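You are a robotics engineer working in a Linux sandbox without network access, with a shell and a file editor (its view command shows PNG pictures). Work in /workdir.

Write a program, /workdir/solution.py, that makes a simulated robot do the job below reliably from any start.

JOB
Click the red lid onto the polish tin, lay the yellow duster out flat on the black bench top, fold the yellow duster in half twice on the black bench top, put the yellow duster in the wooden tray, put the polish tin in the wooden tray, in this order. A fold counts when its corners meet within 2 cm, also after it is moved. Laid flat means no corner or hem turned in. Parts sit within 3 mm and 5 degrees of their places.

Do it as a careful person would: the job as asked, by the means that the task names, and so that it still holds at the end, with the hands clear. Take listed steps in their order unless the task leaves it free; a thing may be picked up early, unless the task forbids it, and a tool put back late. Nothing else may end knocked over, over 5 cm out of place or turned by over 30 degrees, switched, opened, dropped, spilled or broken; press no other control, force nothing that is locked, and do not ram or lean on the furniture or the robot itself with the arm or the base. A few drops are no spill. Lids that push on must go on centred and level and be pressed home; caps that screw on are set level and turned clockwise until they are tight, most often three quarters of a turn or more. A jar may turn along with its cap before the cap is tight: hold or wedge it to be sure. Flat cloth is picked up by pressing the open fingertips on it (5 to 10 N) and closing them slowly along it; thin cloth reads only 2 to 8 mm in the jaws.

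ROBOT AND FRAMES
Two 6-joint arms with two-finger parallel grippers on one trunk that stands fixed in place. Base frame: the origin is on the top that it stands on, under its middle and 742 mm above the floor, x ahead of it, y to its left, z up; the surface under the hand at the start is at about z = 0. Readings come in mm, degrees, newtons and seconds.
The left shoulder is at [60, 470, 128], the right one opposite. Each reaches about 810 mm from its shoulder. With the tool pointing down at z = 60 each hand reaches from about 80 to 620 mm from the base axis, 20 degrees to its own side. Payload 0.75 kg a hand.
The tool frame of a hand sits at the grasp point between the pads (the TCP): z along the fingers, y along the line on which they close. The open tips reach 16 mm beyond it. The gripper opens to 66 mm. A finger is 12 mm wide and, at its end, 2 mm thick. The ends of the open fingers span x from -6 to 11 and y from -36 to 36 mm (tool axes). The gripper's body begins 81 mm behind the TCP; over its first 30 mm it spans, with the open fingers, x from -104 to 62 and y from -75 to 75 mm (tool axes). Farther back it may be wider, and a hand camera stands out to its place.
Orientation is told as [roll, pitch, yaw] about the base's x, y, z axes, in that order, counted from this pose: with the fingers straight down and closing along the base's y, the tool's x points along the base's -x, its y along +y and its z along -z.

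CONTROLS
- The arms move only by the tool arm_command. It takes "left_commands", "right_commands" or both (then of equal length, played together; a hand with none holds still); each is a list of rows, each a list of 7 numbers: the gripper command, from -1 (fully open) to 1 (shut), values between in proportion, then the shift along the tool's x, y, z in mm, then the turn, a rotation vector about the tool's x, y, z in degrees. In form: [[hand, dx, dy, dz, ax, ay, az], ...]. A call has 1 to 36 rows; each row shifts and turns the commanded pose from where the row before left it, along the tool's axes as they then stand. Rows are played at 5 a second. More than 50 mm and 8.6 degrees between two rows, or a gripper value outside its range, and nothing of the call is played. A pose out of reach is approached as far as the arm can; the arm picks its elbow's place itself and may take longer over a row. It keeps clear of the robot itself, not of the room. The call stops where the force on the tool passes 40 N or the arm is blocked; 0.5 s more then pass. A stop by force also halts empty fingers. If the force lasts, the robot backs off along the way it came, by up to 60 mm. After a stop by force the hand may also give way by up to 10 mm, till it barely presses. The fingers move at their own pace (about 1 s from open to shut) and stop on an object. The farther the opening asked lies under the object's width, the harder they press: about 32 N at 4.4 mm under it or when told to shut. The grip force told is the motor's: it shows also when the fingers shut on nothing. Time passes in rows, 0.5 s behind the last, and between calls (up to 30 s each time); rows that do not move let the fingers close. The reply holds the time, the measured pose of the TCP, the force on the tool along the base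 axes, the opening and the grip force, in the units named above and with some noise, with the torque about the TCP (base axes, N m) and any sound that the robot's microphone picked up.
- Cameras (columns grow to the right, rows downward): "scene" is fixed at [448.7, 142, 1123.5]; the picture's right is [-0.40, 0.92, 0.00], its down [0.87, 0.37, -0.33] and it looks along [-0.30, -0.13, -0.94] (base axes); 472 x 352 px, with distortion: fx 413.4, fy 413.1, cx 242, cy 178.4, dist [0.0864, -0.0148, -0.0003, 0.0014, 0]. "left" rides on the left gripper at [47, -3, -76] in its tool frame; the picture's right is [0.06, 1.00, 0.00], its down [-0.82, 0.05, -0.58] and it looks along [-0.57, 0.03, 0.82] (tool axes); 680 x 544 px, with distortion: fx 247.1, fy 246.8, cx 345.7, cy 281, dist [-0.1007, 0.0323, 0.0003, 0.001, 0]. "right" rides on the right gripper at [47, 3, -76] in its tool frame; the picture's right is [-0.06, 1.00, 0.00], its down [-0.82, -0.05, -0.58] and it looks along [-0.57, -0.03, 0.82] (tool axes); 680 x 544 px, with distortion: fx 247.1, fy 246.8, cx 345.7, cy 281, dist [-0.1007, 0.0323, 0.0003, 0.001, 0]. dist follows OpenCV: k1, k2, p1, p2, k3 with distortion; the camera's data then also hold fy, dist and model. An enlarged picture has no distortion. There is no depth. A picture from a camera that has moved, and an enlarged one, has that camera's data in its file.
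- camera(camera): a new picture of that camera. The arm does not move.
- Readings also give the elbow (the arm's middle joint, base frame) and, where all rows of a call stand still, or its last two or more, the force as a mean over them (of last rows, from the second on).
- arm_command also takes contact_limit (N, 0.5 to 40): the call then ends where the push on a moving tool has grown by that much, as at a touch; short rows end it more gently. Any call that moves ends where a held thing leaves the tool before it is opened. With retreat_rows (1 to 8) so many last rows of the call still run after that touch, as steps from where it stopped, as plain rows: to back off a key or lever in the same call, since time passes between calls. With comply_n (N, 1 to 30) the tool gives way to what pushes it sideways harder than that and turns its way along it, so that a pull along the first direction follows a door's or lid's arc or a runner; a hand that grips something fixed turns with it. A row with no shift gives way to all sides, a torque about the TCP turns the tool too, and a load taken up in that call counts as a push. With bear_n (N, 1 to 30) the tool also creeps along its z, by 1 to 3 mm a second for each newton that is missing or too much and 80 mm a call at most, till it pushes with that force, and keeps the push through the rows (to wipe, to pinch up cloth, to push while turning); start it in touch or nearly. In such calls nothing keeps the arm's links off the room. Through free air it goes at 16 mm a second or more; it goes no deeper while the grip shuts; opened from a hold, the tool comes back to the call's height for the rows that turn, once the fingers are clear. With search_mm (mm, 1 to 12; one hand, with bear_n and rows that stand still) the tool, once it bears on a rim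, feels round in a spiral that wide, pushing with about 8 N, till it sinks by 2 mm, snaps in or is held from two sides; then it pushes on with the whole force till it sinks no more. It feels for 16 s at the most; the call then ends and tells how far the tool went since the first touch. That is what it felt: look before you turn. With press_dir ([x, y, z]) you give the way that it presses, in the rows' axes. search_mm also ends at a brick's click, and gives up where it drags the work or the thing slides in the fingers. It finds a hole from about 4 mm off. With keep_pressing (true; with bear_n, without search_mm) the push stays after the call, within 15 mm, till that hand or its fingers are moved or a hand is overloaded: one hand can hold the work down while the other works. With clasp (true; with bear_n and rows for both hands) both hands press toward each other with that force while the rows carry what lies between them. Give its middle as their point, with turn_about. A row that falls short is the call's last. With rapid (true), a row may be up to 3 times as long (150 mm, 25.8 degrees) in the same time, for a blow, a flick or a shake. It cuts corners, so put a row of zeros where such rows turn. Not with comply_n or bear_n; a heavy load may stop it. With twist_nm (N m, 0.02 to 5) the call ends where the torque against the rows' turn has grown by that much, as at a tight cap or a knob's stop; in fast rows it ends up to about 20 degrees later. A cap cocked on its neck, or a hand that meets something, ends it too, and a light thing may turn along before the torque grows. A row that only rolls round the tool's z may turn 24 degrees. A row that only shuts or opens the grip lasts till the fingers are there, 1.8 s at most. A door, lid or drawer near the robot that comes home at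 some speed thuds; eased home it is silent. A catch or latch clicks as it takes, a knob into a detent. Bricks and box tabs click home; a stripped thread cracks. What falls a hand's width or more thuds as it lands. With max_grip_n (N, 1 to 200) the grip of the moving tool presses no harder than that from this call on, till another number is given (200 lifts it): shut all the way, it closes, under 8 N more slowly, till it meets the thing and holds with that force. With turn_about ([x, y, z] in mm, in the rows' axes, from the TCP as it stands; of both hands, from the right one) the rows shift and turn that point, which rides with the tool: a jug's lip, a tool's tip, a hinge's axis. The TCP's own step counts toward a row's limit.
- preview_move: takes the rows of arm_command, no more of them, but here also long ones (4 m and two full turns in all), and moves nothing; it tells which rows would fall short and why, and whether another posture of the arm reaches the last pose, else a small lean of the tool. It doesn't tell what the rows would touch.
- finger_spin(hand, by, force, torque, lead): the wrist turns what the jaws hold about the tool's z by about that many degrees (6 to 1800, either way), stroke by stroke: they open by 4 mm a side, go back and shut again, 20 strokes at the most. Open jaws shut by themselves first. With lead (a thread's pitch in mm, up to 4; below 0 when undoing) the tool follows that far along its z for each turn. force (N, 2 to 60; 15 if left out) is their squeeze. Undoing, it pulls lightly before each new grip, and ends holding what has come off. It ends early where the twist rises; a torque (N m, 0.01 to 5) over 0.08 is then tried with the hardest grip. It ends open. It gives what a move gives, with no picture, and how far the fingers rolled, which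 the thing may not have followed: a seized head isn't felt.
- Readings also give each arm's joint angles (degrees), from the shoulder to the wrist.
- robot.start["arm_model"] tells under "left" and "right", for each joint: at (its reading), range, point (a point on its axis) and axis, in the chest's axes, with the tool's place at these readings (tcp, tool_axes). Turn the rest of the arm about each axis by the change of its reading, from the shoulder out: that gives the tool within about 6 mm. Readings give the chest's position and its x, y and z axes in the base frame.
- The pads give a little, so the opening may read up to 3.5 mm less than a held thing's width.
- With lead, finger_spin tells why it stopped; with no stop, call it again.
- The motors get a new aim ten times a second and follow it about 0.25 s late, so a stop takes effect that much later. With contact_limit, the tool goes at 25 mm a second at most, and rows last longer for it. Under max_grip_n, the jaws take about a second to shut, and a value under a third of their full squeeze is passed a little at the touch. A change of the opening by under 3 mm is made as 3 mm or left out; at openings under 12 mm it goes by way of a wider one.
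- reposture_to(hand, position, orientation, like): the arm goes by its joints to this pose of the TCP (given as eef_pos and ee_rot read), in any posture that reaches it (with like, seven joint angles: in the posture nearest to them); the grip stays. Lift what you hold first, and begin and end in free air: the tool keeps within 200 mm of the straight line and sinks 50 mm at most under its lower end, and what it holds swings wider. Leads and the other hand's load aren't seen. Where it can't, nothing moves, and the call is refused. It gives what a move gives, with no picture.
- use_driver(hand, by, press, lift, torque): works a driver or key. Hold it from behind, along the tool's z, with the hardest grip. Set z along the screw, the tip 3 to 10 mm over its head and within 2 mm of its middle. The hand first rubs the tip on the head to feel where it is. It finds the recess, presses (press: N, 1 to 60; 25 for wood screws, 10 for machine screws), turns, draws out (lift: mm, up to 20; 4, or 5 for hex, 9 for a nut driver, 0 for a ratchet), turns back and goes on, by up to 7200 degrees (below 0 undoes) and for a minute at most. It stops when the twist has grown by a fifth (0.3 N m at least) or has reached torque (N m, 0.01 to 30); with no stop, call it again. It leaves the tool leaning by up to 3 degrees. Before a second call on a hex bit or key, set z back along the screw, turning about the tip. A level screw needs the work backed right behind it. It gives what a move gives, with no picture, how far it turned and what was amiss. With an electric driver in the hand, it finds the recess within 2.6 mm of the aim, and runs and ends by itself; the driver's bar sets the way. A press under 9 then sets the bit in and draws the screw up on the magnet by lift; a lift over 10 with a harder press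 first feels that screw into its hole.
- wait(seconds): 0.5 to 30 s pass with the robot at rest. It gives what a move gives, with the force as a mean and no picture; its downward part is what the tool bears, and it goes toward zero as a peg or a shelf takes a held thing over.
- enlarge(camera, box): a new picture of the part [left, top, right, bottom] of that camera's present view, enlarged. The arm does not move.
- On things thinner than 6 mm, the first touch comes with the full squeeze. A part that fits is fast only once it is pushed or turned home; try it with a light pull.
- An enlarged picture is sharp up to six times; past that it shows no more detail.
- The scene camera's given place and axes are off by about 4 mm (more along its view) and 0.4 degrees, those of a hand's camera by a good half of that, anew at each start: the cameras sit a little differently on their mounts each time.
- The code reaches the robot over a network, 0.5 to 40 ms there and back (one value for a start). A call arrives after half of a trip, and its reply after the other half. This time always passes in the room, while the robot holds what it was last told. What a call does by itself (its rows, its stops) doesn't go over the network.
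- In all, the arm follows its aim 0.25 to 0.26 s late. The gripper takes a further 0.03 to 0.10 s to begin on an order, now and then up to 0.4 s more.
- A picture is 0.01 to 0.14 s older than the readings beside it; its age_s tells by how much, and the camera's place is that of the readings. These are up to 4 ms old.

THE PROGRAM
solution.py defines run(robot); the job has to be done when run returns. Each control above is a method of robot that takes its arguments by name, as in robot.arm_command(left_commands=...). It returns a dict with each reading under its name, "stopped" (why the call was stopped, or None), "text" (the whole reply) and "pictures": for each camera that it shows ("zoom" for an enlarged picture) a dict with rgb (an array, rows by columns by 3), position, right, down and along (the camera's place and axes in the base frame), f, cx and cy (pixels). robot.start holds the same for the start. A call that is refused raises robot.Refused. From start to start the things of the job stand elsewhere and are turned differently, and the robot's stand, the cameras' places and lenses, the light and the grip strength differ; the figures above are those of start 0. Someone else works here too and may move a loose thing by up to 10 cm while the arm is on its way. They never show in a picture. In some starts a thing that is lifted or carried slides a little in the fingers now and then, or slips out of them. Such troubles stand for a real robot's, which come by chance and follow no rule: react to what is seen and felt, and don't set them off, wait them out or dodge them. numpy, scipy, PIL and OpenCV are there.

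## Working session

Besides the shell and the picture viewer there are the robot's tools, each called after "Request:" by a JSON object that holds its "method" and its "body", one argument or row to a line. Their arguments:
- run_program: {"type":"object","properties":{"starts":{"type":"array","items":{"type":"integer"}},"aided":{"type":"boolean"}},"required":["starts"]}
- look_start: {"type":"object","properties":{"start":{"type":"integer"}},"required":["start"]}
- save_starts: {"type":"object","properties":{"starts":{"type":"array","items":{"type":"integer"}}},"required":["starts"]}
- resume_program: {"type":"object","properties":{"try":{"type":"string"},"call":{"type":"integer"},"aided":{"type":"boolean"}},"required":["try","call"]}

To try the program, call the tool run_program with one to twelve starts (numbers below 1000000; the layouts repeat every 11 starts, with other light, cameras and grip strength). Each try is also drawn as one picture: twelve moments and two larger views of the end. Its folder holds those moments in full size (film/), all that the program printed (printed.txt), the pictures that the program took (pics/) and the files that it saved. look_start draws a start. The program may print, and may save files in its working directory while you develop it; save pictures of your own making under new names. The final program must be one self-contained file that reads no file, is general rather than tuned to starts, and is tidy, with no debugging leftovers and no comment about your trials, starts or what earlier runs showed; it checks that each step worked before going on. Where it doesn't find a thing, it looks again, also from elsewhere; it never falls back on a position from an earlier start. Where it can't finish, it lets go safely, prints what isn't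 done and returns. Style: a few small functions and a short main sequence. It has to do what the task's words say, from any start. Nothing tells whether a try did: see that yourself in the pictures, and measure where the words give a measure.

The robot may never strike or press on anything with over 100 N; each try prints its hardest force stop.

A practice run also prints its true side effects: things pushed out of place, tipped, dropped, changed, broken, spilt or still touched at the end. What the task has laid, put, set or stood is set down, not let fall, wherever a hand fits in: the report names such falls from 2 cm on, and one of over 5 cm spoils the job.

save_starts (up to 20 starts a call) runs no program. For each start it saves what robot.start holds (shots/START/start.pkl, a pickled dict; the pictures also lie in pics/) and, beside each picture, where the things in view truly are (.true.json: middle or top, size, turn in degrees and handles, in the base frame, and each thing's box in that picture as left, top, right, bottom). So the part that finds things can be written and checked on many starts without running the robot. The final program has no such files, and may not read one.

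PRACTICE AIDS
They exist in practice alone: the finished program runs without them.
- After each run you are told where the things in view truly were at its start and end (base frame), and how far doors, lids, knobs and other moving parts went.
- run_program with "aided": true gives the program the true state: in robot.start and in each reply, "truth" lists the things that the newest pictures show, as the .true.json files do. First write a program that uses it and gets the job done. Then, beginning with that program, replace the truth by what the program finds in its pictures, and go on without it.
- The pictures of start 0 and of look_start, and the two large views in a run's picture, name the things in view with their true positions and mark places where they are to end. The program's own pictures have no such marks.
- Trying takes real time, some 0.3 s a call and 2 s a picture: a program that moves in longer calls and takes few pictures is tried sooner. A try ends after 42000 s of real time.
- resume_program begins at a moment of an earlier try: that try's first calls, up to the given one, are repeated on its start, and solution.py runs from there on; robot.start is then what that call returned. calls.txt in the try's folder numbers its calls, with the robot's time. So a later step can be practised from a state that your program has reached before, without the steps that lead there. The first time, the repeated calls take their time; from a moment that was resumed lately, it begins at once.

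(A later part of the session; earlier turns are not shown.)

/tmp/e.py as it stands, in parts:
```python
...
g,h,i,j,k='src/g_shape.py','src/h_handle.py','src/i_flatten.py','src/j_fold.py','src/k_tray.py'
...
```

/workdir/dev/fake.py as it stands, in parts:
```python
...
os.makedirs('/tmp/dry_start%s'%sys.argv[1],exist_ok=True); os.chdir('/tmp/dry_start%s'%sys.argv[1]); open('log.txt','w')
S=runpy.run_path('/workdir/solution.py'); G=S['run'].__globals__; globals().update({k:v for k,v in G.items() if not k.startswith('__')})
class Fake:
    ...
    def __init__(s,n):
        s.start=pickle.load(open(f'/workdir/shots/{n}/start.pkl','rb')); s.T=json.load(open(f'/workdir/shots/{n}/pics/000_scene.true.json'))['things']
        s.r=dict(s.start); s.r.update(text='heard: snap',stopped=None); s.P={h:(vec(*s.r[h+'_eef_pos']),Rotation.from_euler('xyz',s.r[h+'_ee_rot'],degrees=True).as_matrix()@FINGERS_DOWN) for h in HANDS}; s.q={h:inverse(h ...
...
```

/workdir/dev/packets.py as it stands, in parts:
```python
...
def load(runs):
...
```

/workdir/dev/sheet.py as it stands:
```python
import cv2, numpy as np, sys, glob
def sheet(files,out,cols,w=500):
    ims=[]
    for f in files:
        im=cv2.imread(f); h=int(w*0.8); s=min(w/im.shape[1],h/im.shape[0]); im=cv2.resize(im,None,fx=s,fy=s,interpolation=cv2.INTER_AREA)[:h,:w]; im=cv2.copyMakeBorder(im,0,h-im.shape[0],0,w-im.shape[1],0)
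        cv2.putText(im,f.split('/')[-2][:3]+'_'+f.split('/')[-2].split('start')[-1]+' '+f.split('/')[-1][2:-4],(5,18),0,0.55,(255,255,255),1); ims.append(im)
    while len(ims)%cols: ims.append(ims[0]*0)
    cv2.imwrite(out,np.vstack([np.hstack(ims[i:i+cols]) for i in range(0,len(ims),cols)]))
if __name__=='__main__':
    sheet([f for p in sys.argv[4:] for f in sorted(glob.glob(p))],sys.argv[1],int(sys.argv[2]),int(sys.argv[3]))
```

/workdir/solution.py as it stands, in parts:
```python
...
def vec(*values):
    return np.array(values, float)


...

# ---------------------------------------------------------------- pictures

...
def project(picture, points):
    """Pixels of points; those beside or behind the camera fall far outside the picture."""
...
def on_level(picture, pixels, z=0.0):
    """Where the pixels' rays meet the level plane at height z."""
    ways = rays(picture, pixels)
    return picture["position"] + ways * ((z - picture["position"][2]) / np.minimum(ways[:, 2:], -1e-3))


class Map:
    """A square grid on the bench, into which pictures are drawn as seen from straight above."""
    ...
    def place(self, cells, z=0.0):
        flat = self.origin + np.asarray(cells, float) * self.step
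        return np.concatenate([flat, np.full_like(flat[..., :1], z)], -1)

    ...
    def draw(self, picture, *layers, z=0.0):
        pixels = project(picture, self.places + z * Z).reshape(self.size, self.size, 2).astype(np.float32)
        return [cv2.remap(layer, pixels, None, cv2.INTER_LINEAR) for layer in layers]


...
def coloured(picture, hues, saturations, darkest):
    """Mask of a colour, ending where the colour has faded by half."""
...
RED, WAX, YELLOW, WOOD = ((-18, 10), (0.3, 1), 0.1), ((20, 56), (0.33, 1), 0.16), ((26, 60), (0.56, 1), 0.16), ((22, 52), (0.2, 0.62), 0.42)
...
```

```bash
cd /workdir && ls shots | tr '\n' ' '; cat > /tmp/edge2.py <<'E'
import runpy,os,sys,pickle,glob
os.chdir('/tmp/dry_start16')
S=runpy.run_path('/workdir/solution.py'); G=S['run'].__globals__; globals().update({k:v for k,v in G.items() if not k.startswith('__')})
ims=[]
for n in sorted(map(int,os.listdir('/workdir/shots')))[:24]:
    pic=pickle.load(open(f'/workdir/shots/{n}/start.pkl','rb'))['pictures']['scene']
    im=pic['rgb'].copy(); cv2.putText(im,str(n),(5,20),0,0.7,(255,0,0),2); ims.append(cv2.resize(im,(330,246)))
while len(ims)%6: ims.append(ims[0]*0)
cv2.imwrite('/tmp/a.png',np.vstack([np.hstack(ims[i:i+6]) for i in range(0,len(ims),6)])[...,::-1])
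E
python3 /tmp/edge2.py
```

```text
0 1 10 11 12 13 14 15 16 17 18 19 2 3 4 5 6 7 8 9 
```

View /tmp/a.png

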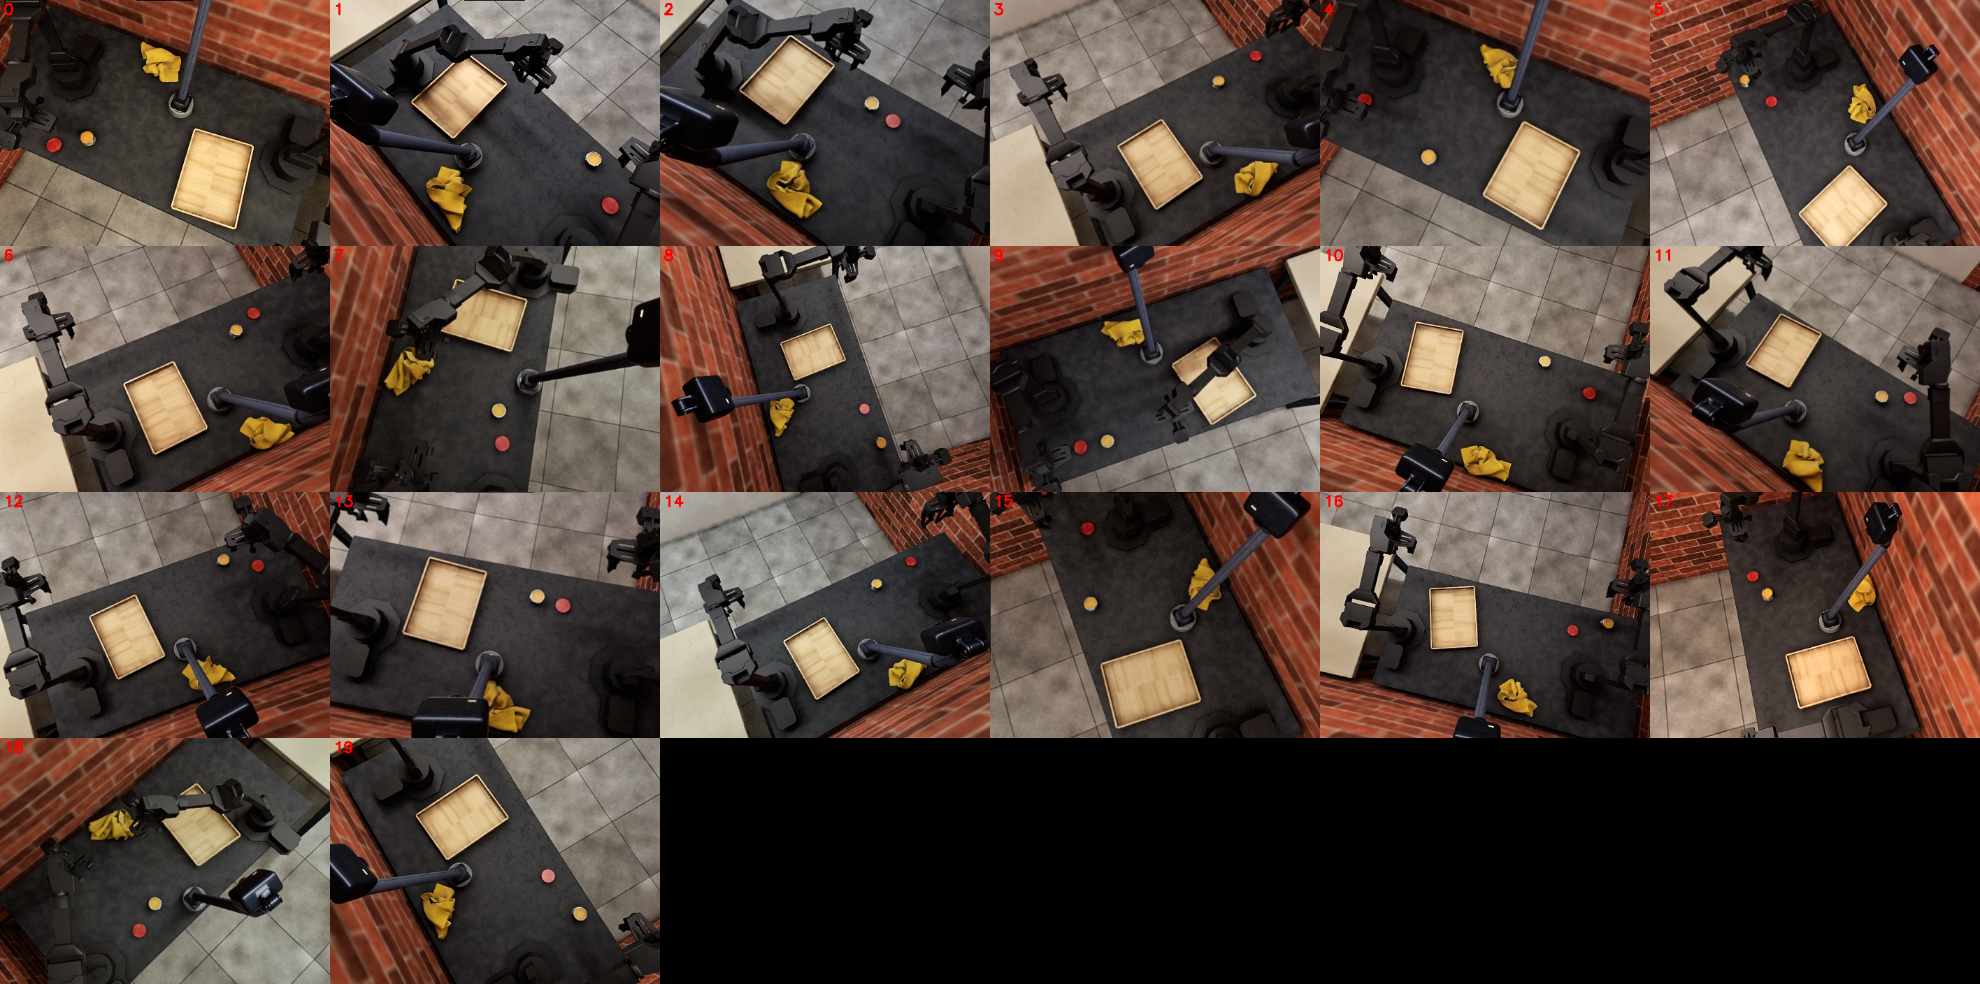

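```bash
cd /workdir && cat > /tmp/edge3.py <<'E'
import runpy,os,sys,pickle,glob
os.chdir('/tmp/dry_start16')
S=runpy.run_path('/workdir/solution.py'); G=S['run'].__globals__; globals().update({k:v for k,v in G.items() if not k.startswith('__')})
def find_front(picture):
    grid = Map((400, 0), 100, 0.5)
    light, = grid.draw(picture, np.float32(picture["rgb"].min(2)))
    seen, = grid.draw(picture, np.float32(~coloured(picture, *YELLOW)))
    prof=np.nanmedian(np.where(seen>0.99,light,np.nan),axis=0)
    rise=np.nan_to_num(np.diff(gaussian_filter1d(prof,3)))
    edge = grid.place((rise.argmax()+0.5, 200))
    low = on_level(picture, project(picture, edge), -28)[0]
    return edge[0], low[0], rise.max(), prof[rise.argmax()-20], prof[min(399,rise.argmax()+20)]
for d in sorted(glob.glob('/workdir/runs/054_start*')):
    out=[]
    for f in sorted(glob.glob(d+'/k_*lie.pkl'))[3:40:4]:
        pic=pickle.load(open(f,'rb'))
        px=project(pic,[vec(385,-30,0),vec(425,-30,0),vec(385,30,0),vec(425,30,0)])
        if (px>0).all() and (px<pic['rgb'].shape[1::-1]).all(): out.append(np.round(find_front(pic),1).tolist())
    print(d[-3:],np.round(pic['position']),out[:4])
E
python3 /tmp/edge3.py 2>&1 | grep -v Warn
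```

```text
  prof=np.nanmedian(np.where(seen>0.99,light,np.nan),axis=0)
100 [  49. -194. 1527.] []
103 [ -30.   32. 1204.] [[409.8, 420.0, 13.4, 87.6, 171.9], [409.8, 420.0, 14.3, 94.0, 182.0], [409.8, 420.0, 13.8, 90.0, 179.9], [409.8, 420.0, 13.6, 86.5, 173.2]]
105 [ -54. -126. 1190.] []
107 [  46. -152. 1142.] []
108 [-125.  -54. 1133.] [[408.2, 421.4, 13.7, 85.9, 180.2], [408.2, 421.4, 13.6, 86.3, 181.4], [408.2, 421.4, 13.7, 87.0, 182.1], [408.2, 421.4, 12.8, 90.7, 177.4]]
110 [ -20.   65. 1172.] [[405.2, 415.4, 12.4, 67.9, 140.7], [405.2, 415.4, 13.3, 63.7, 137.9], [405.2, 415.4, 12.4, 63.1, 137.8], [405.2, 415.4, 12.4, 67.3, 145.1]]
117 [-163.  291. 1361.] [[474.2, 487.4, 0.2, 40.7, 39.8]]
200 [ -29. -150. 1113.] []
203 [ 428.   38. 1177.] []
208 [ -15. -145. 1218.] []
210 [-107. -152. 1147.] []
212 [ 180.   54. 1207.] [[407.8, 413.1, 13.7, 62.3, 133.4], [408.2, 413.6, 13.5, 64.1, 134.5], [408.2, 413.6, 13.3, 61.5, 133.1], [407.8, 413.1, 13.6, 64.7, 135.0]]
```

```bash
cd /workdir && python3 dev/sheet.py /tmp/a.png 3 600 'runs/056_start210/k_04before_right.png' 'runs/056_start210/k_04shut_*t.png' 'runs/056_start210/k_04hang_left.png' 'runs/056_start210/k_05lie.png' 'runs/055_start210/k_06lie.png'
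```

```text
(no output)
```

View /tmp/a.png

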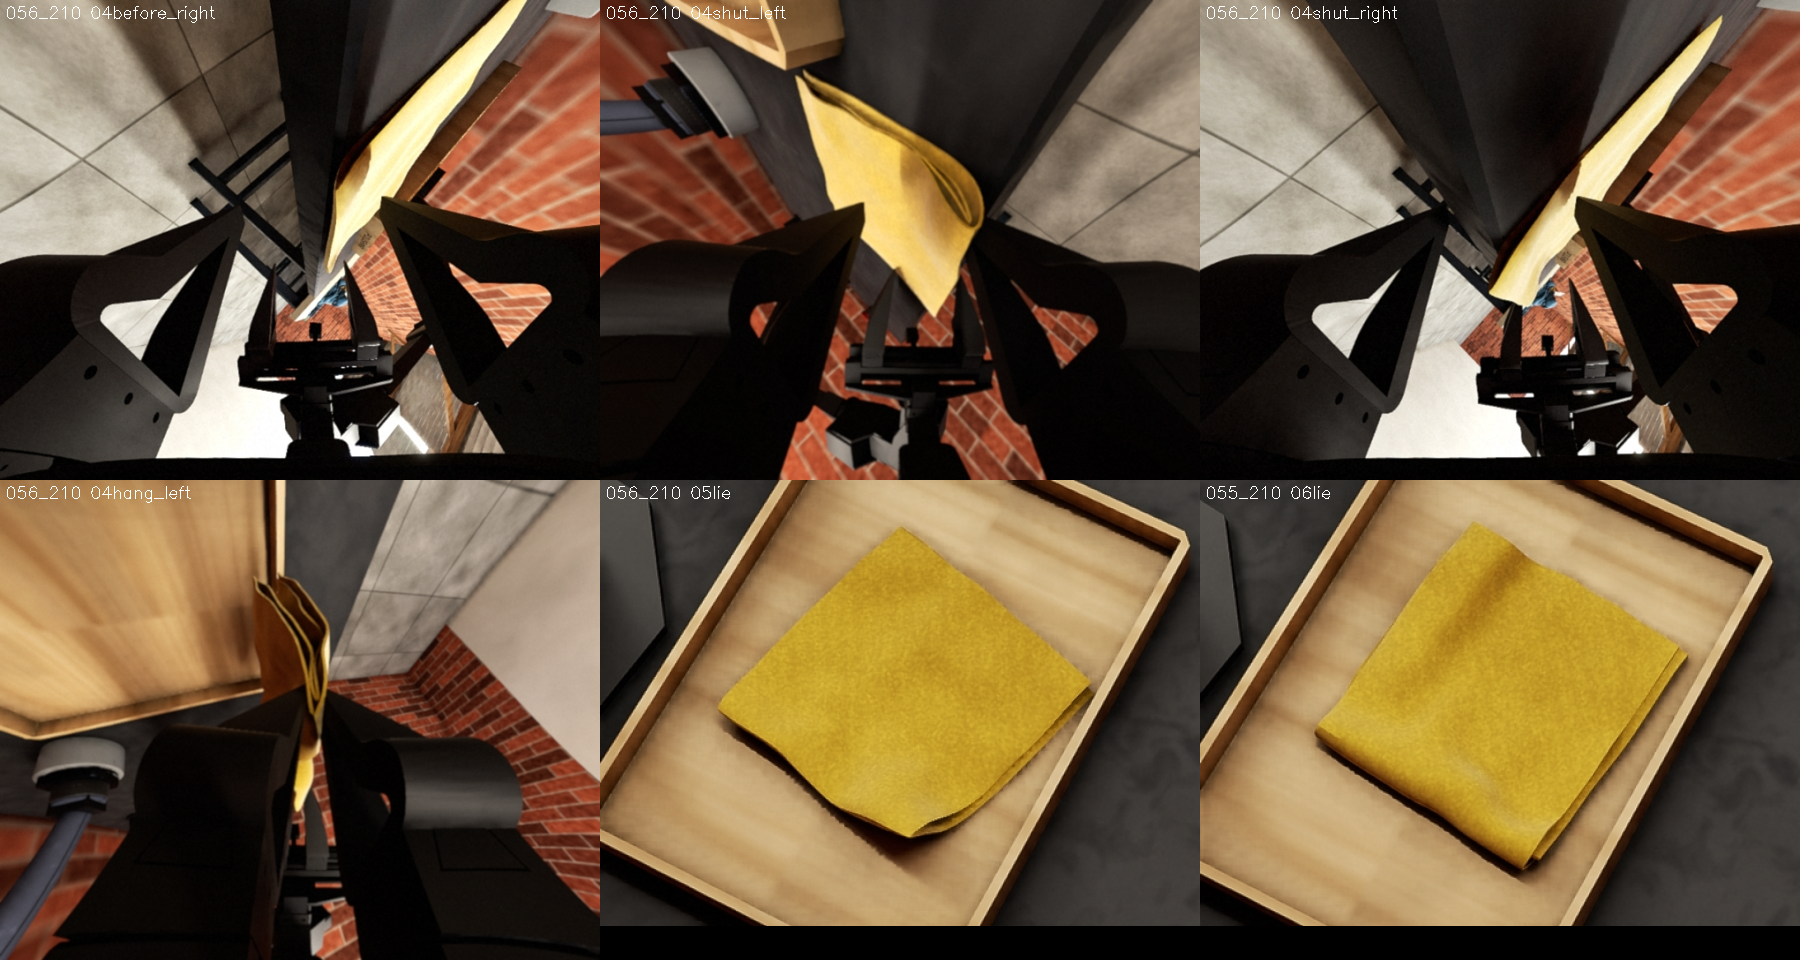

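```bash
cd /workdir && grep -h -B3 -A3 "slid, off" runs/054_start*/log.txt | cut -c1-200 | head -40; cat dev/ed.py; grep -c . runs/054_start*/log.txt; grep -h "fold_again t=" runs/054_start*/log.txt | wc -l; for d in runs/054_start*; do echo $d $(grep -B2 "> fold_again" $d/log.txt | grep LIE | sed 's/.*LIE \([0-9]*\) t=\([0-9]*\).*pairs \([0-9]*\).*/[\1 t\2 p\3]/'); done
```

```text
def sub(f,a,b):
    s=open(f).read(); assert s.count(a)==1,(f,a,s.count(a)); open(f,'w').write(s.replace(a,b))
def cut(f,a,b,new):
    s=open(f).read(); i=s.index(a); j=s.index(b,i) if b else len(s); open(f,'w').write(s[:i]+new+s[j:])
runs/054_start100/log.txt:229
runs/054_start103/log.txt:169
runs/054_start105/log.txt:221
runs/054_start107/log.txt:200
runs/054_start108/log.txt:175
runs/054_start110/log.txt:200
runs/054_start117/log.txt:178
runs/054_start200/log.txt:196
runs/054_start203/log.txt:244
runs/054_start208/log.txt:189
runs/054_start210/log.txt:233
runs/054_start212/log.txt:218
20
runs/054_start100 [21 t452 p17] [37 t880 p4]
runs/054_start103 [11 t350 p9]
runs/054_start105 [10 t299 p11] [34 t941 p12]
runs/054_start107 [21 t574 p17] [22 t605 p16] [23 t635 p16]
runs/054_start108
runs/054_start110 [26 t748 p28] [27 t783 p30]
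runs/054_start117 [16 t437 p29]
runs/054_start200 [28 t723 p21]
runs/054_start203 [48 t1054 p37]
runs/054_start208 [12 t359 p11] [22 t630 p9] [23 t665 p8]
runs/054_start210 [11 t327 p7]
runs/054_start212 [9 t265 p17] [10 t293 p15] [20 t602 p8]
```

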